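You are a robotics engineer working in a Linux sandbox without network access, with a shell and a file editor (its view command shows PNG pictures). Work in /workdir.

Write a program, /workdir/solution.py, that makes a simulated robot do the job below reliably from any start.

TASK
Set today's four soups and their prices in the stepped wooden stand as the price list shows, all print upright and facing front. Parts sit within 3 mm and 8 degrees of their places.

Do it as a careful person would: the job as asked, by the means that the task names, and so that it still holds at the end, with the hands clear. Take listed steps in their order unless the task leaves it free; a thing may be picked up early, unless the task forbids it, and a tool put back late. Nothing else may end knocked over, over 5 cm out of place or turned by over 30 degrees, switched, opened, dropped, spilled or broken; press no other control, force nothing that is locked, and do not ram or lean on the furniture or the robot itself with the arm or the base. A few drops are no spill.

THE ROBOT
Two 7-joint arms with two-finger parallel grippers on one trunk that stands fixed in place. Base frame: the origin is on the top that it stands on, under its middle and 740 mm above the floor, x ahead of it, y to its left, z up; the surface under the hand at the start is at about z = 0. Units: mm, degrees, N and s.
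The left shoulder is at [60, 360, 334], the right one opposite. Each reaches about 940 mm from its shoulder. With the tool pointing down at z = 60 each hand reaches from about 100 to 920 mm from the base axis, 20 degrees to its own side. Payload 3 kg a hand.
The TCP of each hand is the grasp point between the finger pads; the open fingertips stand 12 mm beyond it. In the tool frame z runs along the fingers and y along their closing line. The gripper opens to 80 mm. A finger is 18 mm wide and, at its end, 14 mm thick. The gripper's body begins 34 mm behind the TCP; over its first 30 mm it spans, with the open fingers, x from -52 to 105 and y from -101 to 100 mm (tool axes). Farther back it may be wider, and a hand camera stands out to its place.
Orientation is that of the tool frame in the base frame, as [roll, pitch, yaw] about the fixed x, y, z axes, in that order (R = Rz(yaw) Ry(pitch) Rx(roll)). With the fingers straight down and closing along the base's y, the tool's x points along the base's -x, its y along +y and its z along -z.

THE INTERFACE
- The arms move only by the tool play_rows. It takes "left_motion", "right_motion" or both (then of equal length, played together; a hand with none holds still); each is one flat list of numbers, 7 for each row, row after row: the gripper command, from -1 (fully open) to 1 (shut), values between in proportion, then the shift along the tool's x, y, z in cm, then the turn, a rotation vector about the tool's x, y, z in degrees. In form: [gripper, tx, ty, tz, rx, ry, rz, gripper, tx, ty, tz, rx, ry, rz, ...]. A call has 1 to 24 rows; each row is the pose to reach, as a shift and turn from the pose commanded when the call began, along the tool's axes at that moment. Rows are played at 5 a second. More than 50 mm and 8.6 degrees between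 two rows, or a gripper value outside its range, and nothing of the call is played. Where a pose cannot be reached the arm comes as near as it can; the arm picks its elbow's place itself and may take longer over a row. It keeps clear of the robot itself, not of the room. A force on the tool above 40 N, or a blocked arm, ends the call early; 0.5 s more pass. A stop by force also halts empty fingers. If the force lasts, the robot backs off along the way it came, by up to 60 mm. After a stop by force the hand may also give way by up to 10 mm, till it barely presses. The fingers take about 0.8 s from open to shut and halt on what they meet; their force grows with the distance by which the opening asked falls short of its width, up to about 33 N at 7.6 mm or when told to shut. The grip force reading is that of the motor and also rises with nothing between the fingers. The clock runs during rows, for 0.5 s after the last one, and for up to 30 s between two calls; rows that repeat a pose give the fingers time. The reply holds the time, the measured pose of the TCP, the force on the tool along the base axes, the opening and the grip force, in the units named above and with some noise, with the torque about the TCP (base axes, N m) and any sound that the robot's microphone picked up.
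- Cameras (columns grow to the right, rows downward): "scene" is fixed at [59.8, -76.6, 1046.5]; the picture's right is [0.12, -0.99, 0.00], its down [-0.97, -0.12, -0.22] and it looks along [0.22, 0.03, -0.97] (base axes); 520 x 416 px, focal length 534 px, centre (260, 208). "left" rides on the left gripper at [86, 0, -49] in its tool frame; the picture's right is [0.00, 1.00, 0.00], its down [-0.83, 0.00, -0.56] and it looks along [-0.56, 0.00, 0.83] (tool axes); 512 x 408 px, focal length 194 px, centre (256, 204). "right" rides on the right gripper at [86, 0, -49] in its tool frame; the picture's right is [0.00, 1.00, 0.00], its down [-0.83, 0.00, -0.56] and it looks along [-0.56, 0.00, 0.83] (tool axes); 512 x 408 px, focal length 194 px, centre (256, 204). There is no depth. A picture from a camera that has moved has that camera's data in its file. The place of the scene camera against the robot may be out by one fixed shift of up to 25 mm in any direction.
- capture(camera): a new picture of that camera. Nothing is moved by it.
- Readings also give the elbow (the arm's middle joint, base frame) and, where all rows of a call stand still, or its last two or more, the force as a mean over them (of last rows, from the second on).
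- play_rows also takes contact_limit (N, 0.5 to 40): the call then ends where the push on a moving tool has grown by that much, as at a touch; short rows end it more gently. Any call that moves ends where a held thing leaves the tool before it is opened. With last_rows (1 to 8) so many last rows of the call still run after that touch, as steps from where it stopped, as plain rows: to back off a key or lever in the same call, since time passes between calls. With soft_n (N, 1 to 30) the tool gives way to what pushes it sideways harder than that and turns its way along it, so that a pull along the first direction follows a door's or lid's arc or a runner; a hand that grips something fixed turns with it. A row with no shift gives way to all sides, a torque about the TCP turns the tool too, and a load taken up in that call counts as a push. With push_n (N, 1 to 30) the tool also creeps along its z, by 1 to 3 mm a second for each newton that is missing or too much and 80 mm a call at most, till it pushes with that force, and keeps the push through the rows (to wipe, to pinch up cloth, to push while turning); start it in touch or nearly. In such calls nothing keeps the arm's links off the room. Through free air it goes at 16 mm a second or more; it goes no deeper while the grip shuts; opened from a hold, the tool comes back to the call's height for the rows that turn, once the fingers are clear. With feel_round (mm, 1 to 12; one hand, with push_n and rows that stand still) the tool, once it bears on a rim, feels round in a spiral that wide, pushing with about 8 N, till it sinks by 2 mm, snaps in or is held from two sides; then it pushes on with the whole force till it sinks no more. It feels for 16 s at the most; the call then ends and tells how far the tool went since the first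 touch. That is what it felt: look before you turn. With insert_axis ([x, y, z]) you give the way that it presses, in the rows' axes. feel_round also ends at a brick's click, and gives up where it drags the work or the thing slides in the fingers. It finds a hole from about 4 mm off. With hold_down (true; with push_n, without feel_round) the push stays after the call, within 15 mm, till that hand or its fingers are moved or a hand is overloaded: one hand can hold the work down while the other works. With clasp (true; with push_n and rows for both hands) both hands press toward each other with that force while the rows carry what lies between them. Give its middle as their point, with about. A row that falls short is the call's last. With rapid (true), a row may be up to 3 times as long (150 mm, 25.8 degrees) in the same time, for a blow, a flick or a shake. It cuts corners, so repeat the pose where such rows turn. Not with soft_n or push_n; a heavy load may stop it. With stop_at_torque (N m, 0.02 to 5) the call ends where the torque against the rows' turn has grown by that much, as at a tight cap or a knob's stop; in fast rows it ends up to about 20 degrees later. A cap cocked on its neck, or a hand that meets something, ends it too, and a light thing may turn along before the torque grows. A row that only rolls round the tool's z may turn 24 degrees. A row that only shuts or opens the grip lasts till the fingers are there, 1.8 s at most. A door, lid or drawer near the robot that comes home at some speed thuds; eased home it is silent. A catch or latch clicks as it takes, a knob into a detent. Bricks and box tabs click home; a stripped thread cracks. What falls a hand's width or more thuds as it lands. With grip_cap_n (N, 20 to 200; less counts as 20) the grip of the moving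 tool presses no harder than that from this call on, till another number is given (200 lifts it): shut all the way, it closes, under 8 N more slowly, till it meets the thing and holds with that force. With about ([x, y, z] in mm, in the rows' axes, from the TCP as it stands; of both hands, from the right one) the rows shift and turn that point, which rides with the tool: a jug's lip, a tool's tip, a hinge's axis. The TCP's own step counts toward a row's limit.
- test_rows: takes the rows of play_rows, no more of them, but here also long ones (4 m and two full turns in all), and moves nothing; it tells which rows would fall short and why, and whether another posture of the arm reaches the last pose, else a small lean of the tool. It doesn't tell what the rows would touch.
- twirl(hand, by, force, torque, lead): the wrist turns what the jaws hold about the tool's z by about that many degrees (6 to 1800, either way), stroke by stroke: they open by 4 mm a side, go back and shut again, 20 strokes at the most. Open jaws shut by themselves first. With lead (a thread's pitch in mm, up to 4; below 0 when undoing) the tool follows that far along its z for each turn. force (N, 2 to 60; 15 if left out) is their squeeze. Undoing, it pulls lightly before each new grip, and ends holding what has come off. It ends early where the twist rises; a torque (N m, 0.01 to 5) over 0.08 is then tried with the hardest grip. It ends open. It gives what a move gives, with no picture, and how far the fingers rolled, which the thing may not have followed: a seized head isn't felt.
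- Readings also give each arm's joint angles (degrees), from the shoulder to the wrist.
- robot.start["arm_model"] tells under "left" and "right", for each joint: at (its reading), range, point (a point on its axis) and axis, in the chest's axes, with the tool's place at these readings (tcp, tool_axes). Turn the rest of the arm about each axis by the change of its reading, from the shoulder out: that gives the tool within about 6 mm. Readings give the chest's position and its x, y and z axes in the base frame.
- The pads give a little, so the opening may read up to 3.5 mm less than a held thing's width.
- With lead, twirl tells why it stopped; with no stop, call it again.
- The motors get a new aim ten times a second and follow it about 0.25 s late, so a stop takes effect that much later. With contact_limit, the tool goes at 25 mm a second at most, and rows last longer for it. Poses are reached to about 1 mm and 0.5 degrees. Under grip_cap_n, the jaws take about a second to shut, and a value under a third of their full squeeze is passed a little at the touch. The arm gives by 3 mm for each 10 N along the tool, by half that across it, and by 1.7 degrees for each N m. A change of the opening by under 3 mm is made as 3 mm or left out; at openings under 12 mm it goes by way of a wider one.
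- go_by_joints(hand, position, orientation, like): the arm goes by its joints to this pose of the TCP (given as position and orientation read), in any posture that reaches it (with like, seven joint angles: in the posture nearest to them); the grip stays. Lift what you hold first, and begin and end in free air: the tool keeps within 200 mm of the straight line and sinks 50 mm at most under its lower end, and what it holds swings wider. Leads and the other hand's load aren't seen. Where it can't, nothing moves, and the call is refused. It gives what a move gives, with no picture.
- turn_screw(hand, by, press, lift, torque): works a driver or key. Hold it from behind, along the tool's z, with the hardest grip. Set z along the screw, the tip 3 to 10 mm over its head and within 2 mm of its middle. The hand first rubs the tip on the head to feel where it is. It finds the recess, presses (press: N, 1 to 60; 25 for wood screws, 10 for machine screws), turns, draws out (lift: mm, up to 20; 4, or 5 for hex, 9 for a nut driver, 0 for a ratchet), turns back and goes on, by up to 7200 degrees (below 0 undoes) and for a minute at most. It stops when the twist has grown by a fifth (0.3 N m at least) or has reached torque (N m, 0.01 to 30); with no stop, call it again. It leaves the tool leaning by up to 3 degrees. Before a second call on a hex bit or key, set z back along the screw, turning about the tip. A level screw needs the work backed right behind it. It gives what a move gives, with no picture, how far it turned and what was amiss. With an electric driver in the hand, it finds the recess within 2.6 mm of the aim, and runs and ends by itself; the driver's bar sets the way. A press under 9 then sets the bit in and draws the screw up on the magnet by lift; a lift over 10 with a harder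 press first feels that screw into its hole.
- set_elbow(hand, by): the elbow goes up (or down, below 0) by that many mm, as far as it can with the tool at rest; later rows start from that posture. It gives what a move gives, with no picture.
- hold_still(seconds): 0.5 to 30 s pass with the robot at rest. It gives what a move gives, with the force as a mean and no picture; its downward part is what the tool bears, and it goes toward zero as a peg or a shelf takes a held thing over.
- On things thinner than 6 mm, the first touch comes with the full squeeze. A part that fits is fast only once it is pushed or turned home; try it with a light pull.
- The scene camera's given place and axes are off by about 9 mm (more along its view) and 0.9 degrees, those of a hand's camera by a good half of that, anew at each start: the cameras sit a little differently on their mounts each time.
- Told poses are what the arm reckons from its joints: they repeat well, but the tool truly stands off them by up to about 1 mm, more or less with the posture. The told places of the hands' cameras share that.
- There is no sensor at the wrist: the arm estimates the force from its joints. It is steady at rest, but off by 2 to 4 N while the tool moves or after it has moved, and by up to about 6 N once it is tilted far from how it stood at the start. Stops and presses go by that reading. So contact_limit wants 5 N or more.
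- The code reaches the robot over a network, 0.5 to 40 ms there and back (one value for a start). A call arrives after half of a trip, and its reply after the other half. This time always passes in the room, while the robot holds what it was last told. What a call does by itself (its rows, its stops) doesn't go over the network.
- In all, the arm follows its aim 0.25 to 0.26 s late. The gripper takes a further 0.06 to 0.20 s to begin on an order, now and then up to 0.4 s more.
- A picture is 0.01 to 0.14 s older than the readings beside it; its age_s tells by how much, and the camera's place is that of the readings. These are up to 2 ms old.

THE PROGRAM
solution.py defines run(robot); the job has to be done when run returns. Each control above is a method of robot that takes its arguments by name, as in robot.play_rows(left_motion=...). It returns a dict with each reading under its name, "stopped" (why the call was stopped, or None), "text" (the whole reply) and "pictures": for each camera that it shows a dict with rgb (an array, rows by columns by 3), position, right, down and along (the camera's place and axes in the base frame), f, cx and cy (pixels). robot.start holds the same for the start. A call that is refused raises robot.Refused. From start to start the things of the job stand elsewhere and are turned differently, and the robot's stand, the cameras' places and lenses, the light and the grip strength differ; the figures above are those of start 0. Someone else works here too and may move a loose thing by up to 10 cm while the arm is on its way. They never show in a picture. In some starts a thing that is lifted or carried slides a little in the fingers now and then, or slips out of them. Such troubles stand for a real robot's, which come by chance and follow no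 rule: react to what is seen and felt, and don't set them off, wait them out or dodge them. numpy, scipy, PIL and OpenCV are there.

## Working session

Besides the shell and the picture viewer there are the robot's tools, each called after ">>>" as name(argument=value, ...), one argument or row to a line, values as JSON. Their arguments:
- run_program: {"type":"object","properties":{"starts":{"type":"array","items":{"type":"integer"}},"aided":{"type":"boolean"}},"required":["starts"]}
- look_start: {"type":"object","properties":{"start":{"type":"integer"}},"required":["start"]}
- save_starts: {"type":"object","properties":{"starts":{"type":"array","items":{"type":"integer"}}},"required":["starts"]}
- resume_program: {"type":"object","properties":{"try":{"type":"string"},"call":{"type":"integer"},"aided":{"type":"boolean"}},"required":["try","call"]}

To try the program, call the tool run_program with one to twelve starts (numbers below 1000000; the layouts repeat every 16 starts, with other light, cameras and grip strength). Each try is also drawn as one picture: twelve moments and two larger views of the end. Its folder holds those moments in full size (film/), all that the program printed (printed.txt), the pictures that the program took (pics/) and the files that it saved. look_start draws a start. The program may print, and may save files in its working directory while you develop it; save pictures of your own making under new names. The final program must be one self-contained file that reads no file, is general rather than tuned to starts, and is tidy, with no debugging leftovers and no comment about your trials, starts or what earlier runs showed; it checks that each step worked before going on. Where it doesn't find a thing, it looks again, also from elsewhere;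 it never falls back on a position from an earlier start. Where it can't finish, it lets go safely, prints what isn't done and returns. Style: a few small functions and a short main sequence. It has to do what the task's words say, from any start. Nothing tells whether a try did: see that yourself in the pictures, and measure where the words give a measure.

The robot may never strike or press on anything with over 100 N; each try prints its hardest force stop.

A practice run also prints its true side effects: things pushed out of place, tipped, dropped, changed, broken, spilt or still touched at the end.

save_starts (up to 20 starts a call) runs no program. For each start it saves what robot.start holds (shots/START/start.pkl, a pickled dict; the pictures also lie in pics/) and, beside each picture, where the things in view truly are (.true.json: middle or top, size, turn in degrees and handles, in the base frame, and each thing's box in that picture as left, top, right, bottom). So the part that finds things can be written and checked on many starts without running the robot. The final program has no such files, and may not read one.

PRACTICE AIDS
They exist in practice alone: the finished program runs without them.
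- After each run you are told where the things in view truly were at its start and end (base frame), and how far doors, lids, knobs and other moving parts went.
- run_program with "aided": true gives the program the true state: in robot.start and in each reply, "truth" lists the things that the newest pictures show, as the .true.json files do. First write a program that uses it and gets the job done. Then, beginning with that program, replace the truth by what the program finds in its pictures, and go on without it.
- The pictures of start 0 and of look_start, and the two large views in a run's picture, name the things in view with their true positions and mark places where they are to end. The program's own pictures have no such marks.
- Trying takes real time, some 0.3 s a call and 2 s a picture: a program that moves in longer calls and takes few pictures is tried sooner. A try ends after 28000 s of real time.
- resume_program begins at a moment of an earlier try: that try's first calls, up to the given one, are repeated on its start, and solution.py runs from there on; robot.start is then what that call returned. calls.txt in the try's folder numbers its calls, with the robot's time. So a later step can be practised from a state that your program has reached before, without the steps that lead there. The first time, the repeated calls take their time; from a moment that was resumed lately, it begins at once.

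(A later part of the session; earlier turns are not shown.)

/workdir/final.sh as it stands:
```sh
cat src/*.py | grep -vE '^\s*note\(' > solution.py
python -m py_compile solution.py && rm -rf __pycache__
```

```bash
cd /workdir; for s in 145 147 155; do echo == $s; grep -E "seated|SPOILT|stray|met something|does not sit" runs/037_start$s/notes.txt | cut -c1-220 | tail -70; done | head -200; cat dev/hook_bias.py
```

```text
== 145
 701  66 c368 seated [276.5, -42.0, 31.0] 1 [100.0, -0.8, 0.9, 1.1]
 754  70 c405 seated [323.3, -242.9, 31.0] 1 [52.5, -0.8, -0.5, -0.3] [25.6, -1.3, 4.5, 18.2] [32.7, -2.1, 5.2, -15.3]
 795  74 c437 seated [316.7, -213.4, 31.0] 1 [45.0, 0.1, 0.0, 0.4] [53.1, 0.5, 4.8, 21.3] [52.5, -2.9, 3.7, -19.7]
 839  78 c471 seated [307.0, -172.0, 31.0] 1 [75.0, -0.3, -0.3, -0.6] [52.5, 0.3, 3.9, 20.1] [69.4, -0.5, 4.4, -21.0]
 872  80 c495 SPOILT (1, 0) now
 873  81 c497 seated [325.0, -30.6, 51.0] 1 [100.0, -2.1, 4.1, 4.6]
 906  86 c520 seated [325.0, -30.6, 51.0] 5 [98.0, -2.2, 4.1, 4.2]
 906  86 c520 !!Trouble a part does not sit in its pocket [208, -35, 182] work/fill_next/deliver/insert/check_seat/check_seat
 982  96 c563 seated [276.5, -41.7, 31.0] 4 [98.1, 0.2, 0.3, -0.2]
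 982  96 c563 seated [323.5, -243.0, 31.0] 4 [79.1, 0.2, -1.5, -1.3] [59.5, -2.0, 1.6, 20.4] [54.0, -2.6, 6.1, -15.0]
 982  96 c563 seated [316.7, -213.7, 31.0] 4 [72.8, -0.4, 0.6, -0.5] [54.7, 0.9, 3.6, 17.8] [35.7, -1.5, 3.2, -21.4]
 982  96 c563 seated [306.9, -172.0, 31.0] 4 [78.1, -0.5, 0.1, 1.0] [54.2, -1.9, 2.9, 24.1] [45.0, 0.2, 5.3, -15.5]
1092 103 c598 stray True [250.0, -10.0, 8.0] [313.5, -40.1, 86.4] [-0.6, -0.3, 0.7] 0.51 0.21 0.34 False
1199 114 c657 seated [276.7, -41.3, 31.0] 4 [97.2, 0.3, 0.2, 0.0]
1199 114 c657 seated [323.8, -242.5, 31.0] 4 [76.6, -0.9, -1.1, 2.3] [55.0, -1.8, 2.2, 19.5] [48.0, -1.8, 5.8, -13.7]
1199 114 c657 seated [317.0, -213.3, 31.0] 4 [69.8, -0.2, 0.5, -0.2] [52.0, 1.0, 3.3, 20.0] [28.3, -0.0, 3.9, -19.1]
1199 114 c657 seated [307.2, -171.5, 31.0] 4 [75.0, -0.4, 0.6, 1.9] [54.3, 1.9, 4.6, 13.8] [47.0, -2.4, 1.2, -19.6]
1301 123 c696 stray True [314.0, 18.0, 64.0] [325.8, -28.0, 55.8] [0.1, 0.1, 1.0] 0.83 0.03 0.35 True
1400 130 c756 seated [325.2, -30.7, 51.0] 1 [100.0, -0.5, 1.1, 1.1]
1527 141 c814 seated [276.4, -41.8, 31.0] 4 [98.3, -0.2, -0.0, -0.1]
1527 141 c814 seated [323.7, -243.1, 31.0] 4 [80.9, 0.3, -1.5, -1.6] [60.4, -2.3, 1.9, 20.8] [54.8, -2.6, 5.9, -14.5]
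1527 141 c814 seated [316.8, -213.9, 31.0] 4 [71.2, -0.6, 0.4, -0.3] [56.7, 1.3, 3.6, 16.8] [29.9, -0.8, 3.6, -23.2]
1527 141 c814 seated [307.0, -172.1, 31.0] 4 [77.5, -0.7, 0.3, 0.9] [53.6, -0.0, 2.9, 18.9] [36.3, 0.4, 3.8, -18.0]
1527 141 c814 seated [325.1, -30.4, 51.0] 4 [99.7, 0.1, 0.5, -0.4]
1696 153 c897 seated [372.4, -231.5, 51.0] 1 [52.5, 0.1, -0.0, -0.1] [30.0, 0.2, 4.3, 20.4] [44.9, 0.8, 3.4, -19.4]
1863 163 c1005 seated [365.4, -202.2, 51.0] 1 [40.0, 0.2, -0.2, 0.4] [53.1, 0.7, 5.1, 20.2] [50.0, -2.5, 3.2, -20.7]
1901 167 c1037 seated [355.5, -160.4, 51.0] 1 [62.5, 0.4, -0.8, -0.1] [55.0, 2.1, 3.3, 20.7] [49.0, -1.0, 5.9, -17.8]
1934 171 c1066 seated [348.8, -131.7, 51.0] 1 [83.3, -0.2, -0.4, -1.6] [64.3, -0.6, 4.9, 19.4] [61.1, -0.1, 4.0, -20.4]
1977 175 c1098 seated [373.9, -19.3, 71.0] 1 [100.0, -0.7, 0.0, -0.4]
2024 179 c1136 seated [421.2, -220.2, 71.0] 1 [77.5, 0.1, -0.9, 2.1] [51.0, 0.3, 4.6, 20.6] [72.5, -0.5, 5.0, -19.7]
2059 181 c1160 SPOILT (2, 3) now
2060 182 c1162 seated [414.3, -190.0, 71.0] 1 [42.5, -0.4, -0.5, -0.2] [59.2, 0.9, 5.5, 20.5] [42.5, -0.5, 3.9, -20.4]
2096 186 c1193 seated [404.2, -148.6, 71.0] 1 [57.5, 0.1, -0.9, 0.1] [47.5, 0.8, 3.8, 20.4] [52.3, 0.2, 3.6, -21.7]
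2201 197 c1253 seated [276.8, -41.3, 31.0] 4 [95.8, -0.2, -1.1, 0.3]
2201 197 c1253 seated [324.0, -242.5, 31.0] 4 [76.4, -0.7, -1.5, 2.3] [51.4, -2.2, 2.7, 19.6] [50.0, -2.2, 6.2, -15.0]
2201 197 c1253 seated [317.2, -213.3, 31.0] 4 [68.8, -0.0, 0.4, -0.9] [50.3, 1.4, 2.8, 18.9] [28.7, 0.0, 5.4, -22.0]
2201 197 c1253 seated [307.4, -171.6, 31.0] 4 [77.5, -0.2, 0.7, 1.1] [50.8, 1.8, 4.6, 13.7] [41.5, -2.4, 1.9, -20.9]
2201 197 c1253 seated [325.4, -29.9, 51.0] 4 [100.0, 0.3, -0.1, 0.3]
2201 197 c1253 seated [372.7, -231.1, 51.0] 4 [83.5, -1.1, 0.5, 1.4] [60.4, -2.0, 1.7, 21.6] [60.2, -2.2, 7.0, -14.9]
2201 197 c1253 seated [365.9, -201.9, 51.0] 4 [65.0, 0.7, 0.3, -2.2] [53.9, 1.7, 3.9, 19.5] [36.5, -0.3, 4.2, -22.6]
2201 197 c1253 seated [356.0, -160.1, 51.0] 4 [70.8, 0.2, -0.1, 0.6] [53.3, -0.5, 3.8, 20.7] [47.1, -1.4, 4.3, -19.3]
2201 197 c1253 seated [349.2, -130.9, 51.0] 4 [67.9, -0.3, 0.1, 1.3] [67.4, 1.9, 4.7, 15.9] [43.6, -0.3, 4.2, -23.2]
2201 197 c1253 seated [374.1, -18.4, 71.0] 4 [99.7, -0.1, 0.5, -0.2]
2201 197 c1253 seated [421.4, -219.7, 71.0] 4 [60.4, 1.0, -0.6, 3.1] [45.9, -1.3, 1.9, 23.3] [48.8, -1.0, 7.3, -17.2]
2201 197 c1253 seated [414.5, -190.5, 71.0] 4 [46.1, -1.0, -2.4, -0.4] [49.6, 1.3, 4.7, 21.5] [39.1, 1.8, 2.3, -19.6]
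2201 197 c1253 seated [404.7, -148.7, 71.0] 4 [52.5, -0.0, 0.4, 0.5] [32.1, -0.4, 2.5, 20.4] [45.1, -2.9, 3.1, -15.7]
2432 213 c1381 seated [423.0, -7.9, 91.0] 1 [100.0, -0.5, 0.3, 0.5]
2472 217 c1414 seated [469.0, -208.4, 91.0] 1 [77.5, -0.3, -1.0, -0.4] [39.6, 0.4, 2.7, 21.9] [19.1, 0.7, 2.7, -19.1]
2518 221 c1449 seated [463.7, -179.1, 91.0] 1 [70.0, 0.3, -0.1, 0.8] [61.2, 0.2, 4.8, 18.9] [47.5, -0.6, 3.7, -20.3]
2557 225 c1482 seated [453.3, -136.6, 91.0] 1 [65.0, 0.5, -0.4, 0.9] [67.3, -1.3, 1.6, 19.0] [55.0, -1.3, 3.0, -21.2]
2605 229 c1518 seated [446.5, -108.1, 91.0] 1 [57.5, 0.7, -1.3, -1.5] [51.0, -0.9, 5.7, 24.4] [48.8, -0.8, 5.5, -20.4]
2688 239 c1564 seated [276.7, -41.1, 31.0] 4 [95.3, 0.5, -0.2, 0.1]
2688 239 c1564 seated [323.8, -242.3, 31.0] 4 [72.6, 0.2, -1.6, 1.0] [56.8, -2.2, 1.9, 21.5] [52.8, -1.5, 5.7, -13.9]
2688 239 c1564 seated [317.0, -213.1, 31.0] 4 [73.8, 0.4, 1.0, -1.1] [49.3, 1.7, 3.3, 18.6] [29.5, -0.2, 4.6, -21.4]
2688 239 c1564 seated [307.2, -171.4, 31.0] 4 [81.9, 0.3, 0.4, 1.0] [55.7, -1.5, 2.9, 24.1] [40.2, -2.1, 1.2, -19.9]
2688 239 c1564 seated [325.4, -29.7, 51.0] 4 [100.0, 0.6, -0.1, 0.2]
2688 239 c1564 seated [372.5, -231.0, 51.0] 4 [83.6, -0.2, -0.3, 1.8] [62.2, -2.1, 1.4, 22.5] [55.1, -2.0, 6.5, -15.0]
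2688 239 c1564 seated [365.6, -201.8, 51.0] 4 [65.0, 0.9, 0.2, -1.9] [55.3, 1.7, 3.9, 19.7] [34.3, -0.3, 4.5, -22.1]
2688 239 c1564 seated [355.9, -160.0, 51.0] 4 [66.9, 0.5, -0.5, 1.0] [53.3, -0.3, 3.7, 21.1] [52.3, -1.9, 3.7, -16.6]
2688 239 c1564 seated [349.0, -130.8, 51.0] 4 [63.5, -0.3, 0.0, 2.1] [59.4, 1.3, 4.9, 19.2] [38.0, -0.5, 4.1, -22.3]
2688 239 c1564 seated [374.1, -18.3, 71.0] 4 [99.7, -0.1, 0.3, -0.0]
2688 239 c1564 seated [421.2, -219.6, 71.0] 4 [60.0, 1.0, -0.1, 3.2] [37.3, -1.3, 2.0, 21.7] [40.0, -1.2, 6.9, -17.3]
2688 239 c1564 seated [414.3, -190.4, 71.0] 4 [38.6, -1.1, -1.7, -0.1] [57.3, 1.9, 4.1, 22.4] [17.9, -0.4, 3.4, -20.4]
2688 239 c1564 seated [404.6, -148.6, 71.0] 4 [48.8, 0.1, 0.4, 1.2] [42.0, -1.4, 1.7, 23.8] [41.7, -2.2, 2.8, -16.2]
2688 239 c1564 seated [422.8, -6.9, 91.0] 4 [95.6, 0.3, -0.2, 0.1]
2688 239 c1564 seated [469.8, -208.2, 91.0] 4 [71.0, -0.1, -1.2, 1.3] [32.8, 0.4, 2.0, 21.7] [43.2, 0.1, 3.2, -17.3]
2688 239 c1564 seated [463.0, -179.0, 91.0] 4 [60.8, 0.5, -0.2, 0.0] [42.4, 1.8, 3.0, 19.8] [35.8, 1.4, 5.2, -22.8]
2688 239 c1564 seated [453.3, -137.2, 91.0] 4 [67.6, 0.5, 0.4, 0.4] [43.2, -0.3, 2.0, 21.2] [38.5, -1.7, 2.8, -16.1]
2688 239 c1564 seated [446.4, -108.0, 91.0] 4 [58.2, 0.5, 0.5, 0.3] [45.6, 1.6, 4.5, 18.4] [32.5, -2.3, 2.9, -17.4]
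== 147
 487  42 c264 SPOILT (0, 0) late
 564  49 c324 seated [264.5, 18.9, 31.0] 1 [85.0, -0.4, -0.6, 2.0] [63.3, 0.9, 5.1, 20.4] [65.0, -1.3, 3.8, -20.2]
 607  53 c357 seated [266.6, 48.5, 31.0] 1 [65.0, 0.2, 0.5, 0.5] [75.5, 0.4, 5.1, 19.7] [62.5, -2.2, 3.0, -22.4]
 652  57 c392 seated [270.6, 91.4, 31.0] 1 [67.5, 0.3, 0.5, 0.8] [55.1, -0.6, 4.0, 19.6] [45.0, 0.1, 5.0, -19.2]
 682  59 c413 SPOILT (1, 0) now
 683  60 c415 seated [331.1, 220.1, 51.0] 1 [100.0, -2.2, 2.7, 4.0]
 721  65 c441 seated [331.1, 220.1, 51.0] 5 [90.2, -2.8, 3.1, 4.1]
 721  65 c441 !!Trouble a part does not sit in its pocket [347, 215, 229] work/fill_next/deliver/insert/check_seat/check_seat
 803  75 c484 seated [264.4, 19.0, 31.0] 4 [74.8, -1.0, 0.3, 1.7] [57.0, -1.8, 3.6, 18.7] [55.5, -1.1, 5.8, -13.9]
 803  75 c484 seated [266.9, 48.8, 31.0] 4 [70.6, 0.5, 1.2, 0.1] [59.7, 0.7, 5.0, 20.0] [46.8, 0.5, 5.8, -21.7]
 803  75 c484 seated [270.6, 91.6, 31.0] 4 [85.0, 0.6, 0.2, 0.5] [58.5, 1.0, 0.4, 21.1] [47.6, -1.2, 1.5, -20.4]
 895  82 c517 stray True [336.0, 256.0, 72.0] [331.0, 222.7, 54.4] [0.0, -0.1, 1.0] 0.69 0.04 0.28 True
1004  90 c584 seated [331.7, 220.7, 51.0] 1 [100.0, -0.9, -0.5, 0.2]
1050  94 c618 seated [314.3, 14.7, 51.0] 1 [77.5, 0.4, -0.7, -1.1] [72.5, 2.1, 3.4, 19.6] [85.7, -2.1, 6.0, -17.0]
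1092  98 c651 seated [316.8, 44.6, 51.0] 1 [70.0, 0.4, 0.9, 0.6] [75.5, 0.9, 5.5, 19.1] [75.0, -3.2, 2.9, -20.5]
1133 102 c683 seated [320.6, 88.0, 51.0] 1 [72.5, 0.5, -0.3, -0.2] [57.5, 0.4, 5.3, 19.6] [79.6, -2.1, 5.9, -17.4]
1180 106 c719 seated [322.6, 116.7, 51.0] 1 [50.0, 0.4, 0.4, 1.0] [55.1, 0.5, 5.0, 22.1] [54.2, -1.4, 4.5, -21.4]
1222 110 c752 seated [381.8, 216.8, 71.0] 1 [100.0, -1.2, -0.9, 0.2]
1266 114 c787 seated [363.9, 10.0, 71.0] 1 [87.5, -0.1, -0.5, 2.1] [59.2, 0.7, 4.6, 18.9] [75.0, -0.2, 4.3, -19.9]
1301 116 c812 SPOILT (2, 3) now
1302 117 c814 seated [366.3, 40.1, 71.0] 1 [50.0, -0.4, -0.2, -0.3] [75.5, 1.3, 5.6, 21.6] [50.0, -0.7, 3.8, -20.8]
1317 122 c829 seated [366.3, 40.1, 71.0] 5 [26.5, -0.9, 0.6, -2.7] [60.4, 2.1, 4.0, 22.7] [29.2, 1.6, 2.9, -20.3]
1348 126 c858 seated [370.3, 82.6, 71.0] 1 [67.5, 0.4, 0.5, 0.7] [69.4, 0.7, 4.7, 19.5] [57.5, -1.5, 3.2, -20.8]
1382 130 c888 seated [431.3, 211.3, 91.0] 1 [98.9, 0.3, -0.3, 0.1]
1419 134 c921 seated [413.9, 6.1, 91.0] 1 [85.0, 0.5, -0.8, 2.3] [55.1, -0.1, 3.9, 20.0] [65.0, -0.1, 3.1, -20.2]
1464 138 c955 seated [416.7, 36.0, 91.0] 1 [96.4, -0.3, -0.6, -0.0] [94.7, -0.2, 3.1, 20.2] [85.3, -0.0, 3.4, -21.6]
1500 142 c987 seated [420.1, 78.6, 91.0] 1 [75.0, 0.4, -0.1, 0.7] [61.2, -0.2, 3.2, 20.6] [60.0, 0.1, 3.5, -19.8]
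1531 146 c1016 seated [422.6, 108.6, 91.0] 1 [72.5, 0.3, 0.2, 0.5] [63.3, -0.1, 4.3, 16.1] [61.9, 0.9, 6.9, -18.4]
1611 156 c1059 seated [282.2, 225.0, 31.0] 4 [93.0, 3.2, 3.9, -4.1]
1648 161 c1083 seated [282.2, 225.0, 31.0] 5 [52.7, 2.7, 0.6, 0.1]
1648 161 c1083 seated [264.6, 19.0, 31.0] 4 [78.5, -1.5, 0.1, 2.5] [59.1, -1.9, 3.2, 19.2] [60.5, -1.4, 5.9, -13.7]
1648 161 c1083 seated [267.1, 48.9, 31.0] 4 [76.9, 0.3, 0.9, 0.5] [62.8, 0.4, 5.1, 20.2] [45.4, 0.7, 5.2, -21.7]
1648 161 c1083 seated [270.8, 91.6, 31.0] 4 [85.6, 0.2, 0.6, 1.6] [51.6, -1.9, 2.7, 24.1] [46.4, -0.8, 2.7, -20.1]
1648 161 c1083 seated [332.0, 220.7, 51.0] 4 [93.0, -0.1, -0.4, -0.1]
1648 161 c1083 seated [314.4, 14.7, 51.0] 4 [81.3, 0.6, -1.3, 0.7] [75.0, -1.6, 4.3, 18.8] [72.7, 0.1, 7.2, -19.4]
1648 161 c1083 seated [316.9, 44.6, 51.0] 4 [73.5, 0.2, 0.4, 0.7] [71.4, 0.1, 5.4, 21.2] [57.0, -0.3, 4.7, -20.8]
1648 161 c1083 seated [320.6, 87.4, 51.0] 4 [78.7, -0.3, 0.1, 1.0] [52.5, 0.3, 0.6, 21.5] [56.3, 0.7, 6.9, -19.6]
1648 161 c1083 seated [323.2, 117.3, 51.0] 4 [67.8, 0.9, 0.4, -0.6] [63.0, 1.8, 3.5, 16.9] [53.3, 0.6, 4.0, -22.6]
1648 161 c1083 seated [381.9, 216.4, 71.0] 4 [92.7, -0.6, -0.5, 0.1]
1648 161 c1083 seated [364.2, 10.5, 71.0] 4 [60.5, 0.4, 0.4, 4.4] [41.6, -1.1, 4.9, 20.1] [52.5, -1.8, 5.3, -15.7]
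1648 161 c1083 seated [366.8, 40.4, 71.0] 4 [45.0, -1.2, -2.1, 0.3] [65.5, 2.1, 3.1, 23.1] [47.1, -0.4, 5.9, -21.0]
1648 161 c1083 seated [370.4, 83.1, 71.0] 4 [64.4, 0.8, 0.4, -0.5] [40.2, 0.3, 1.1, 20.7] [47.5, -1.4, 0.1, -20.4]
1648 161 c1083 seated [431.7, 212.1, 91.0] 4 [98.2, 0.0, -1.1, 0.1]
1648 161 c1083 seated [414.0, 6.2, 91.0] 4 [74.7, -0.3, -1.1, 1.2] [60.8, -1.4, 2.4, 18.8] [52.9, -1.3, 5.0, -14.7]
1648 161 c1083 seated [416.6, 36.1, 91.0] 4 [80.8, 0.6, -0.1, 0.3] [51.7, 1.1, 2.7, 18.0] [32.2, -0.3, 3.1, -19.8]
1648 161 c1083 seated [420.2, 78.8, 91.0] 4 [71.1, -0.6, -0.1, 0.5] [40.6, -1.5, 2.7, 20.7] [50.6, -2.3, 2.6, -16.0]
1648 161 c1083 seated [422.8, 108.7, 91.0] 4 [75.2, -0.6, 0.3, 1.1] [47.6, 0.8, 4.4, 18.3] [34.3, -0.5, 3.7, -21.0]
== 155
2599 222 c1429 seated [370.5, -74.5, 31.0] 4 [81.2, 0.5, 0.3, 0.8] [58.9, 1.8, 3.5, 19.8] [48.0, 0.4, 4.8, -21.4]
2599 222 c1429 seated [413.3, -70.7, 31.0] 4 [66.9, -0.2, -0.2, -0.2] [59.1, 2.7, 4.7, 18.4] [57.8, -0.6, 2.3, -24.3]
2599 222 c1429 seated [443.2, -68.1, 31.0] 4 [76.9, 0.9, -0.7, -0.5] [55.4, 0.7, 2.5, 20.2] [42.9, -1.1, 4.8, -21.4]
2599 222 c1429 seated [232.9, -36.4, 51.0] 4 [98.8, 0.2, -0.4, -0.1]
2599 222 c1429 seated [336.3, -27.3, 51.0] 4 [74.4, -0.1, -0.6, 1.2] [63.0, 0.0, 5.3, 21.9] [51.6, 0.3, 4.7, -24.0]
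2599 222 c1429 seated [366.2, -24.7, 51.0] 4 [69.4, -0.4, 0.5, -0.6] [59.3, -1.0, 4.9, 21.7] [70.5, -0.3, 5.2, -21.0]
2599 222 c1429 seated [408.9, -20.9, 51.0] 4 [69.4, -0.5, -1.1, 2.0] [58.2, 0.8, 4.4, 20.7] [63.3, -0.6, 2.6, -25.7]
2599 222 c1429 seated [438.8, -18.3, 51.0] 4 [77.8, -0.4, -1.0, 2.0] [55.8, -0.3, 2.5, 21.0] [50.3, -1.0, 5.8, -21.4]
2599 222 c1429 seated [228.5, 13.4, 71.0] 4 [98.3, 0.1, -0.1, -0.3]
2599 222 c1429 seated [361.8, 25.1, 71.0] 4 [67.5, -0.2, 0.0, 1.8] [49.0, 0.8, 4.2, 19.3] [49.5, -2.3, 4.6, -16.0]
2599 222 c1429 seated [404.5, 28.9, 71.0] 4 [26.9, -1.8, -0.1, -1.2] [26.0, -0.2, 4.6, 21.7] [28.3, -3.7, 3.4, -19.8]
2793 237 c1518 seated [370.1, -74.4, 31.0] 4 [82.5, 0.3, 0.5, 1.2] [51.5, 1.4, 4.7, 19.8] [46.9, 0.2, 4.4, -21.2]
2793 237 c1518 seated [412.8, -70.7, 31.0] 4 [63.7, -0.2, -0.7, 1.1] [63.0, 2.4, 3.9, 15.7] [53.1, -1.1, 2.2, -23.0]
2793 237 c1518 seated [442.7, -68.1, 31.0] 4 [82.7, 1.0, -1.0, -0.5] [59.0, 0.6, 2.5, 21.2] [46.1, -0.6, 4.3, -22.0]
2793 237 c1518 seated [232.5, -36.3, 51.0] 4 [99.4, 0.1, -0.4, -0.0]
2793 237 c1518 seated [335.9, -27.2, 51.0] 4 [76.9, -0.0, 0.4, 2.3] [65.4, 0.1, 6.6, 21.9] [51.6, -0.4, 4.9, -22.6]
2793 237 c1518 seated [365.8, -24.6, 51.0] 4 [69.4, -0.5, 1.4, -0.8] [55.1, -0.9, 5.4, 21.7] [65.7, -0.3, 5.9, -21.4]
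2793 237 c1518 seated [408.5, -20.9, 51.0] 4 [67.5, -0.4, -0.9, 1.5] [67.9, 2.1, 4.3, 16.2] [63.8, -0.6, 3.4, -25.4]
2793 237 c1518 seated [438.4, -18.3, 51.0] 4 [73.2, -0.3, -0.7, 2.0] [54.0, -0.6, 2.9, 23.2] [55.8, -0.8, 5.6, -21.1]
2793 237 c1518 seated [228.1, 13.5, 71.0] 4 [100.0, 0.3, 0.4, -0.4]
2793 237 c1518 seated [361.4, 25.2, 71.0] 4 [70.0, 0.5, 0.1, -0.4] [48.5, 0.4, 5.0, 19.8] [46.9, 0.3, 5.2, -21.8]
2932 247 c1592 seated [404.1, 29.1, 71.0] 1 [65.0, 0.2, -0.6, 0.4] [65.3, -0.1, 4.4, 20.8] [52.5, -1.2, 3.9, -20.6]
3025 254 c1657 seated [434.1, 31.8, 71.0] 1 [76.5, 0.1, -1.1, 0.4] [48.7, 0.1, 4.2, 20.1] [51.9, 0.0, 3.7, -20.3]
3063 258 c1689 seated [224.4, 63.6, 91.0] 1 [100.0, -0.4, -0.4, -0.0]
3107 262 c1725 seated [327.6, 72.9, 91.0] 1 [75.0, 0.4, -1.0, 0.8] [70.5, -1.3, 1.4, 22.9] [65.0, -0.5, 3.2, -20.5]
3150 266 c1759 seated [357.1, 75.4, 91.0] 1 [97.0, 0.0, -0.8, 1.0] [77.8, -1.0, 2.7, 19.4] [76.2, 0.1, 5.7, -17.4]
3188 270 c1791 seated [400.3, 79.2, 91.0] 1 [65.0, 1.7, 0.2, 1.2] [66.7, 0.6, 4.3, 20.6] [49.0, 0.0, 4.5, -20.4]
3222 274 c1822 seated [429.7, 81.4, 91.0] 1 [100.0, 0.2, -0.9, 0.4] [64.7, -0.1, 3.2, 20.4] [100.0, -0.1, 2.9, -20.5]
3302 284 c1865 seated [237.0, -86.1, 31.0] 4 [96.4, 1.6, 3.4, -4.2]
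3356 289 c1895 seated [237.0, -86.1, 31.0] 5 [95.3, 2.5, 3.7, -4.0]
3356 289 c1895 !!Trouble a part does not sit in its pocket [286, -96, 194] work/look_around/look_around/inspect_stand/check_seat/check_seat
3439 299 c1941 seated [370.0, -74.5, 31.0] 4 [81.2, 0.5, -0.2, 0.9] [52.6, 2.3, 4.5, 17.1] [51.5, 0.6, 5.2, -20.8]
3439 299 c1941 seated [412.8, -70.8, 31.0] 4 [63.7, -0.2, -0.9, 1.4] [61.7, 2.3, 3.8, 16.7] [51.6, -0.4, 2.6, -24.7]
3439 299 c1941 seated [442.7, -68.2, 31.0] 4 [83.9, 0.8, -1.1, 0.4] [58.4, 0.6, 2.4, 21.9] [36.1, -0.5, 5.0, -21.9]
3439 299 c1941 seated [232.4, -36.1, 51.0] 4 [99.1, 0.1, -0.5, -0.1]
3439 299 c1941 seated [335.9, -27.2, 51.0] 4 [73.7, -0.7, -1.9, 1.1] [59.8, 0.2, 5.6, 22.1] [52.2, -0.6, 4.6, -22.3]
3439 299 c1941 seated [365.7, -24.6, 51.0] 4 [67.5, -0.4, 0.7, -0.4] [51.1, -0.6, 5.1, 22.2] [63.5, -0.1, 5.2, -21.9]
3439 299 c1941 seated [408.5, -21.0, 51.0] 4 [67.7, -0.4, -1.3, 1.7] [60.7, 0.9, 4.4, 21.2] [61.7, -0.3, 3.1, -26.3]
3439 299 c1941 seated [438.4, -18.4, 51.0] 4 [80.3, -0.3, -1.0, 2.3] [59.4, -0.7, 2.8, 22.8] [52.8, -0.8, 5.5, -21.6]
3439 299 c1941 seated [228.1, 13.7, 71.0] 4 [99.7, 0.2, -0.1, -0.4]
3439 299 c1941 seated [361.4, 25.2, 71.0] 4 [65.6, -0.2, -0.4, 1.7] [50.0, 0.7, 4.7, 19.2] [45.9, 0.7, 4.4, -22.1]
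3439 299 c1941 seated [404.2, 28.9, 71.0] 4 [48.8, -0.1, 1.0, -0.9] [44.0, 0.6, 4.0, 20.8] [47.9, -0.9, 1.8, -24.9]
3439 299 c1941 seated [434.1, 31.4, 71.0] 4 [62.1, 0.3, -1.5, -0.5] [43.5, -0.6, 3.6, 21.4] [50.8, -0.7, 6.6, -20.1]
3439 299 c1941 seated [223.8, 63.5, 91.0] 4 [99.4, 0.1, 0.3, -0.4]
3439 299 c1941 seated [327.3, 72.4, 91.0] 4 [77.4, 0.5, -0.2, 0.3] [48.4, -0.0, 4.4, 24.0] [43.1, -0.6, 4.0, -22.1]
3439 299 c1941 seated [357.2, 75.0, 91.0] 4 [71.9, -0.5, 0.1, 0.1] [52.1, -0.9, 3.9, 21.4] [51.8, -2.7, 3.8, -16.7]
3439 299 c1941 seated [399.9, 78.7, 91.0] 4 [62.5, 0.1, 0.3, -1.0] [49.4, 0.5, 2.9, 17.5] [41.5, -0.9, 1.8, -24.9]
3439 299 c1941 seated [429.8, 81.2, 91.0] 4 [73.7, 0.0, -1.4, -0.5] [56.2, -0.1, 1.4, 20.4] [36.6, 0.1, 4.3, -19.7]
3546 305 c1975 stray True [216.0, -90.0, 48.0] [239.8, -87.2, 36.7] [0.1, 0.1, 1.0] 0.78 0.03 0.33 True
3831 324 c2158 seated [232.4, -36.7, 51.0] 1 [100.0, 0.0, -0.1, -0.1]
3879 328 c2193 seated [227.4, 13.2, 71.0] 1 [98.9, -0.0, -0.2, -0.2]
3915 332 c2223 seated [223.1, 63.4, 91.0] 1 [100.0, 0.1, -0.4, 0.1]
3997 342 c2266 seated [370.0, -74.0, 31.0] 4 [81.9, 0.4, 0.3, 0.8] [49.0, 0.9, 4.8, 21.0] [50.5, 1.0, 4.7, -22.2]
3997 342 c2266 seated [412.7, -70.2, 31.0] 4 [69.4, -0.1, 0.2, 0.1] [64.4, 2.5, 4.1, 16.8] [53.6, -0.9, 2.6, -23.6]
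3997 342 c2266 seated [442.6, -67.5, 31.0] 4 [80.8, 0.9, -0.9, 0.2] [57.6, 0.7, 3.1, 20.9] [53.9, -2.1, 2.8, -18.2]
3997 342 c2266 seated [335.6, -26.9, 51.0] 4 [73.8, 0.1, -0.1, 1.7] [59.3, 0.1, 5.6, 22.1] [54.7, -0.6, 4.6, -21.9]
3997 342 c2266 seated [365.5, -24.2, 51.0] 4 [67.5, 0.1, 0.6, -0.9] [61.4, -1.0, 5.6, 22.3] [71.1, -0.3, 5.5, -20.6]
3997 342 c2266 seated [408.3, -20.4, 51.0] 4 [66.9, -0.1, -1.0, 1.6] [51.7, 1.5, 5.4, 21.5] [60.7, -0.2, 2.4, -26.5]
3997 342 c2266 seated [438.1, -17.7, 51.0] 4 [77.1, -0.2, -0.8, 2.1] [53.3, -0.6, 3.1, 22.8] [48.7, -0.7, 5.7, -21.3]
3997 342 c2266 seated [361.1, 25.6, 71.0] 4 [66.2, 0.8, -0.0, -0.4] [54.5, 0.7, 5.4, 19.0] [40.1, 0.4, 4.3, -20.8]
3997 342 c2266 seated [403.8, 29.4, 71.0] 4 [58.1, -0.3, 1.2, -0.6] [45.4, 0.8, 4.2, 20.8] [44.0, -0.7, 1.3, -24.4]
3997 342 c2266 seated [433.7, 32.1, 71.0] 4 [60.4, 0.1, -1.5, 0.8] [42.4, -0.6, 2.8, 22.6] [41.4, -0.5, 5.2, -20.3]
3997 342 c2266 seated [326.8, 72.8, 91.0] 4 [73.2, 1.1, -0.5, -0.2] [44.3, 1.1, 4.0, 24.3] [39.5, -0.5, 3.2, -21.3]
3997 342 c2266 seated [356.7, 75.4, 91.0] 4 [71.2, -0.1, -0.1, 0.1] [45.0, 0.7, 2.4, 20.5] [53.2, -2.2, 3.3, -17.0]
3997 342 c2266 seated [399.4, 79.2, 91.0] 4 [58.1, 0.5, -0.1, -0.1] [56.9, 1.6, 1.4, 19.0] [47.6, -2.0, 0.9, -19.8]
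3997 342 c2266 seated [429.3, 81.9, 91.0] 4 [72.8, 0.6, -2.0, -0.4] [51.0, -0.2, 1.2, 21.9] [31.1, -0.3, 2.7, -19.9]
3997 342 c2266 seated [236.7, -85.9, 31.0] 4 [97.2, -0.5, -0.0, -0.5]
3997 342 c2266 seated [232.3, -36.1, 51.0] 4 [99.7, -0.2, -0.4, -0.2]
3997 342 c2266 seated [227.8, 13.7, 71.0] 4 [99.3, -0.1, -0.1, -0.4]
3997 342 c2266 seated [223.4, 63.5, 91.0] 4 [98.4, 0.0, -0.0, -0.4]

# test of the recovery: spoil some insertions on purpose
SPOIL={(0,0):'late',(1,0):'now',(2,3):'now'}
_insert=insert; _check_seat=check_seat; MUTE=[]
def check_seat(rig,place,views):
    if place in MUTE and len(rig.world.placed)<18: return
    _check_seat(rig,place,views)
def insert(rig,arm,put,place):
    how=SPOIL.pop(place,None)
    if not how: return _insert(rig,arm,put,place)
    world,grasp=rig.world,arm.load
    side=-np.sign(inverse(grasp.in_hand)[0,3]+0.1)
    def seat(h=0.0): return shift(z=h)@world.pocket(place)@shift(side*(3.2 if grasp.part.bar else 4))@inverse(grasp.in_hand)
    with visit(rig,arm,put):
        look_at_stand(rig,arm)
        put.way=[seat()@inverse(put.way[0])@t for t in put.way]
        lower(rig,arm,put.way[-2:0:-1]+[seat(POCKET_DEPTH+1.5)])
        let_go(rig,arm,put.opening); world.placed[place]=grasp.part
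    note('SPOILT',place,how)
    if how=='late': MUTE.append(place)
    check_seat(rig,place,[look_at_stand(rig,arm)])
```

```bash
cd /workdir; sh final.sh; cat src/c_see.py
```

```text
# ------------------------------------------------------------------ seeing

TABLE_GREEN = 0.085  # the table's greenness once the colour cast is taken out
CELL, CHART_CORNER, CHART_SIZE = 2.0, np.array([-100.0, -800]), (450, 800)
CELLS = np.stack(np.meshgrid(*map(np.arange, CHART_SIZE)), -1) * CELL + CHART_CORNER


def greenness(red, green):
    return (green - red) / (green + red + 30)


def red_gain(red, green):
    """The factor on red that takes the colour cast out of a picture that mostly shows the table."""
    hue = greenness(red, green)
    table = np.abs(hue - np.percentile(hue[(hue > 0.04) & (hue < 0.16)], 70)) < 0.02
    red, green = np.median(red[table]), np.median(green[table])
    return float((green - TABLE_GREEN * (green + 30)) / (red * (1 + TABLE_GREEN)))


def blur(image, sigma):
    return cv2.GaussianBlur(np.asarray(image, np.float32), (0, 0), sigma)


class View:
    """A picture of a hand camera; balls are the parts of the robot that may stand in it."""

    def __init__(self, shot, arm, tool, balls):
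        self.told, self.arm, self.tool, self.balls = told_camera(shot), arm, tool, balls
        self.hand = [(tool @ where, half + 2) for where, half in hand_boxes(arm.opening)[:FINGERS + 2]]
        self.load = [(tool @ where, half + 3) for where, half in arm.hand()[HAND_BOXES:]]
        self.focal, self.centre = shot["f"], np.array([shot["cx"], shot["cy"]]) - 0.5
        self.size = np.array(shot["rgb"].shape[1::-1])
        red, green, blue = cv2.split(blur(shot["rgb"], 0.5))
        arm.red_gain = arm.red_gain or red_gain(red, green)
        self.green = greenness(red * arm.red_gain, green) / TABLE_GREEN
        self.grey = (red + green + blue) / 3
        self.grey /= self.grey.mean()
        plain = (np.abs(self.green - 1.1) < 0.4) & (self.grey > 0.42)
        self.shade = self.grey * (blur(plain, 9) + 1e-3) / (blur(self.grey * plain, 9) + 1e-3)
        self.table = np.min([self.green, 1.5 * self.shade - 0.3, 2 - 15 * greenness(green, blue)], 0)
        self.usable = ~self.doubtful()
        self.table[~self.usable | (blur(self.green > 1.9, 2) > 0.03)] = 0
        self.wood = blur(np.where(self.green < -0.8, 1, -1) * self.usable, 1.5)[2::4, 2::4].copy()

    @property
    def camera(self):
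        return self.told @ self.arm.mount_error

    def project(self, points, camera=None):
        local = apply(inverse(self.camera if camera is None else camera), points)
        return self.centre + self.focal * local[..., :2] / np.maximum(local[..., 2:], 1e-3)

    def sample(self, image, pixels):
        return ndimage.map_coordinates(image, [pixels[..., 1], pixels[..., 0]], order=1)

    def sees(self, points, boxes=()):
        """Which points lie in the picture and are hidden neither by the robot nor by these boxes."""
        pixels = self.project(points)
        seen = ((pixels > 3) & (pixels < self.size - 4)).all(-1)
        seen[seen] = ~hidden(self.camera[:3, 3], points[seen], self.hand + list(boxes), self.balls)
        return seen

    def sharpness(self, corners, boxes):
        """How finely the picture shows these rectangles; 0 for those that are partly hidden."""
        sharp = sharpness(self.camera[None], self.focal, corners, self.size[1] / 2)[0]
        return sharp * self.sees(probes(corners), boxes).all(1)

    def rays(self, step):
        """The lines of sight through squares of step pixels, each as far as a depth of 1 mm."""
        pixels = np.stack(np.meshgrid(*[np.arange((step - 1) / 2, size, step) for size in self.size]), -1)
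        return np.dstack([(pixels - self.centre) / self.focal, np.ones(pixels.shape[:2])]) @ self.camera[:3, :3].T

    def depths(self, boxes):
        """For each pixel the depth of the nearest of these boxes."""
        depths = np.array([ray_lengths(self.camera[:3, 3], row, boxes) for row in self.rays(2)])
        return cv2.resize(depths, self.size.tolist(), interpolation=cv2.INTER_NEAREST)

    def doubtful(self):
        """The pixels that may show the robot, or show the table too coarsely."""
        eye = self.camera[:3, 3]
        ends = eye + 650 * self.rays(4)
        hand, body = (hidden(eye, ends.reshape(-1, 3), *screens).reshape(ends.shape[:2])
                      for screens in ((self.hand + self.load,), (MAST_BOXES, self.balls)))
        mask = cv2.dilate(np.uint8(hand), np.ones((7, 7))) | body | (ends[..., 2] > 0) | (unit(ends - eye)[..., 2] > -0.4)
        return cv2.resize(mask, self.size.tolist(), interpolation=cv2.INTER_NEAREST) > 0

    def flattened(self, image, plane, corner, step, size):
        """An image as it appears on the x-y plane of a pose, in a grid from a corner on."""
        lens = np.array([[self.focal, 0, self.centre[0]], [0, self.focal, self.centre[1]], [0, 0, 1]])
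        raster = np.array([[step, 0, corner[0]], [0, step, corner[1]], [0, 0, 0], [0, 0, 1]])
        return cv2.warpPerspective(image, lens @ (inverse(self.camera) @ plane)[:3] @ raster, size,
                                   flags=cv2.INTER_LINEAR | cv2.WARP_INVERSE_MAP)

    def chart(self, image, height):
        return self.flattened(np.float32(image), shift(z=height), CHART_CORNER, CELL, CHART_SIZE)

    def patch(self, face, half):
        """The grey picture of a rectangle, at two pixels a millimetre."""
        return self.flattened(self.grey, face, 0.25 - np.array(half), 0.5, (int(4 * half[0]), int(4 * half[1])))


def ray_lengths(eye, rays, boxes):
    """After how many of its own lengths each ray from the eye meets a box."""
    poses, halves = stack(boxes)
    begin, along = (eye - poses[:, None, :3, 3]) @ poses[:, :3, :3], rays @ poses[:, :3, :3] + 1e-9
    a, b = (-halves[:, None] - begin) / along, (halves[:, None] - begin) / along
    enter, leave = np.minimum(a, b).max(2), np.maximum(a, b).min(2)
    return np.where((enter < leave) & (enter > 0), enter, np.inf).min(0)


def hidden(eye, points, boxes, balls=()):
    """Which points are hidden from the eye by boxes or balls."""
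    rays = points - eye
    blocked = ray_lengths(eye, rays, boxes) < 1 - 1.5 / norm(rays, axis=1)
    if len(balls):
        ahead = unit(rays) @ (balls[:, :3] - eye).T
        aside = ((balls[:, :3] - eye) ** 2).sum(1) - ahead ** 2
        blocked |= ((aside < balls[:, 3] ** 2) & (ahead > 0) & (ahead < norm(rays, axis=1)[:, None])).any(1)
    return blocked


def find_rectangles(chart, half, yaw_step, least, margins=(1.5, 8)):
    """Yields the level poses at which a rectangle is filled in a chart while its rim is not, best first."""
    reach = int((norm(half) + margins[1]) / CELL)
    spots = (np.stack(np.meshgrid(*[np.arange(-reach, reach + 1)] * 2), -1) * CELL)
    scores, yaws = np.zeros(chart.shape, np.float32), np.zeros(chart.shape)
    for yaw in np.arange(0, 180, yaw_step):
        out = (np.abs(spots @ turn(2, yaw)[:2, :2]) - half).max(-1)
        inside, rim = out < -1, (out > margins[0]) & (out < margins[1])
        score = cv2.filter2D(chart, -1, inside / inside.sum() - rim / rim.sum(), borderType=cv2.BORDER_CONSTANT)
        yaws[score > scores], scores = yaw, np.maximum(score, scores)
    while scores.max() > least:
        best = np.unravel_index(scores.argmax(), scores.shape)
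        found = shift(*CELLS[best]) @ turn(2, yaws[best])
        yield found, scores[best]
        scores[covered([(found, np.array(half))], 7)] = 0


def covered(boxes, margin):
    """The cells of a chart under these boxes."""
    mask = np.zeros(CHART_SIZE[::-1], np.uint8)
    for where, half in boxes:
        half = np.r_[half + margin, 0][:3]
        corners = apply(where, half * grid(*[(-1, 1)] * 3))[:, :2]
        cv2.fillConvexPoly(mask, cv2.convexHull(np.int32((corners - CHART_CORNER) / CELL + 0.5)), 1)
    return mask > 0


def outline(corners, spacing, inset=2.0):
    """Points along a line of corners, each with its direction: shape (n, 2, 3)."""
    corners, out = np.array(corners, float), []
    for a, b in zip(corners[:-1], corners[1:]):
        length = norm(b - a)
        out += [(a + unit(b - a) * s, unit(b - a)) for s in np.linspace(inset, length - inset, 1 + int(length / spacing))]
    return np.array(out)


def rectangle(x, y, z, spacing):
    """The outline of a level rectangle, anticlockwise seen from above."""
    return outline([(x[i], y[j], z) for i, j in ((0, 0), (1, 0), (1, 1), (0, 1), (0, 0))], spacing)


def find_edges(view, image, edges, reach, least):
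    """Search across model edges for a rise of the image to their left; gives pixels, normals and which were found."""
    pixels = view.project(edges[:, 0])
    along = unit(view.project(edges[:, 0] + 0.5 * edges[:, 1]) - pixels)
    normals = np.c_[along[:, 1], -along[:, 0]]
    steps = np.arange(-reach - 1, reach + 1.01, 0.5)
    lines = pixels[:, None] + steps[:, None] * normals[:, None]
    profile = np.mean([view.sample(image, lines + s * along[:, None]) for s in (-1, 0, 1)], 0)
    rise, steps = (profile[:, 2:] - profile[:, :-2]), steps[1:-1]
    peaks = (rise[:, 1:-1] >= rise[:, :-2]) & (rise[:, 1:-1] > rise[:, 2:]) & (rise[:, 1:-1] > least)
    best = 1 + (peaks * np.sqrt(np.abs(rise[:, 1:-1])) * np.exp(-(steps[1:-1] / reach) ** 2)).argmax(1)
    a, b, c = (rise[np.arange(len(best)), best + k] for k in (-1, 0, 1))
    offset = steps[best] + 0.25 * np.clip((a - c) / np.minimum(a - 2 * b + c, -1e-9), -1, 1)
    return pixels + offset[:, None] * normals, normals, peaks.any(1)


def fit(where, spread, views, model, reaches, arms=()):
    """Fit a pose, and the camera mounts of these arms, to the edges in the views.

    spread tells how far each of the pose's six freedoms may be off. model(view, pose) lists the visible edges
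    as (image, edges in the thing's frame, least rise). Gives the pose and the share of edges that agree with it.
    """
    spread = np.r_[np.maximum(spread, 1e-4), np.tile([5, 5, 5, 0.6, 0.6, 0.6], len(arms))]
    x = np.r_[np.zeros(6), *[between(np.eye(4), arm.mount_error) for arm in arms]]

    def misses(x, matches):
        mounts = {arm: twist(x[6 * i + 6:6 * i + 12]) for i, arm in enumerate(arms)}
        placed = where @ twist(x[:6])
        return np.concatenate([((view.project(apply(placed, points), view.told @ mounts.get(view.arm, view.arm.mount_error))
                                 - pixels) * normals).sum(1) for view, points, pixels, normals in matches])

    for reach in reaches:
        placed, matches, count = where @ twist(x[:6]), [], 0
        for view in views:
            zoom = np.clip(view.focal / apply(inverse(view.camera), placed[:3, 3])[2], 1, 2)
            for image, edges, least in model(view, placed):
                if len(edges):
                    moved = np.stack([apply(placed, edges[:, 0]), edges[:, 1] @ placed[:3, :3].T], 1)
                    pixels, normals, found = find_edges(view, image, moved, round(reach * zoom), least)
                    matches.append((view, edges[found, 0], pixels[found], normals[found] / zoom))
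                    count += len(edges)
        if sum(len(match[1]) for match in matches) < 6:
            return placed, 0.0
        miss = misses(x, matches)
        slopes = np.array([(misses(x + 0.01 * e, matches) - miss) / 0.01 for e in np.eye(len(x))]).T
        step = np.zeros(len(x))
        for scale in np.geomspace(reach, max(reach / 5, 0.4), 6):
            weights = 1 / (1 + ((miss + slopes @ step) / scale) ** 2) ** 2
            step = -np.linalg.solve(slopes.T * weights @ slopes + np.diag(spread ** -2),
                                    slopes.T * weights @ miss + x / spread ** 2)
        x += step
        for i, arm in enumerate(arms):
            arm.mount_error = twist(x[6 * i + 6:6 * i + 12])
    return where @ twist(x[:6]), (np.abs(miss + slopes @ step) < 1).sum() / count


def rectangles(frames, half):
    """The corners of rectangles in the x-y planes of these poses."""
    return apply(frames, np.array([(-1, -1, 0), (1, -1, 0), (1, 1, 0), (-1, 1, 0)]) * np.r_[half, 0])


def probes(corners):
    """Points spread over rectangles (m, 4, 3)."""
    return np.concatenate([corners, (corners + np.roll(corners, 1, 1)) / 2, corners.mean(1, keepdims=True)], 1)


def sharpness(cameras, focal, corners, lowest):
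    """Pixels a millimetre, in their worst direction, on rectangles (m, 4, 3) for cameras (n, 4, 4).

    It is 0 for those that face away, leave the picture or reach below the row lowest, counted from its middle.
    """
    local = (corners.reshape(-1, 3) - cameras[:, None, :3, 3]) @ cameras[:, :3, :3]
    pixels = (focal * local[..., :2] / np.maximum(local[..., 2:], 1e-3)).reshape(len(cameras), -1, 4, 2)
    inside = ((pixels > (-243, -191)) & (pixels < (243, lowest))).all((2, 3))
    u, v = [(pixels[:, :, a] + pixels[:, :, 2] - pixels[:, :, 0] - pixels[:, :, b])
            / (2 * norm(corners[:, a] - corners[:, 0], axis=1)[:, None]) for a, b in ((1, 3), (3, 1))]
    area = u[..., 1] * v[..., 0] - u[..., 0] * v[..., 1]
    total = (u ** 2 + v ** 2).sum(-1) / 2 + 1e-9
    return inside * np.maximum(area, 0) / np.sqrt(total + np.sqrt(np.maximum(total ** 2 - area ** 2, 0)))
```

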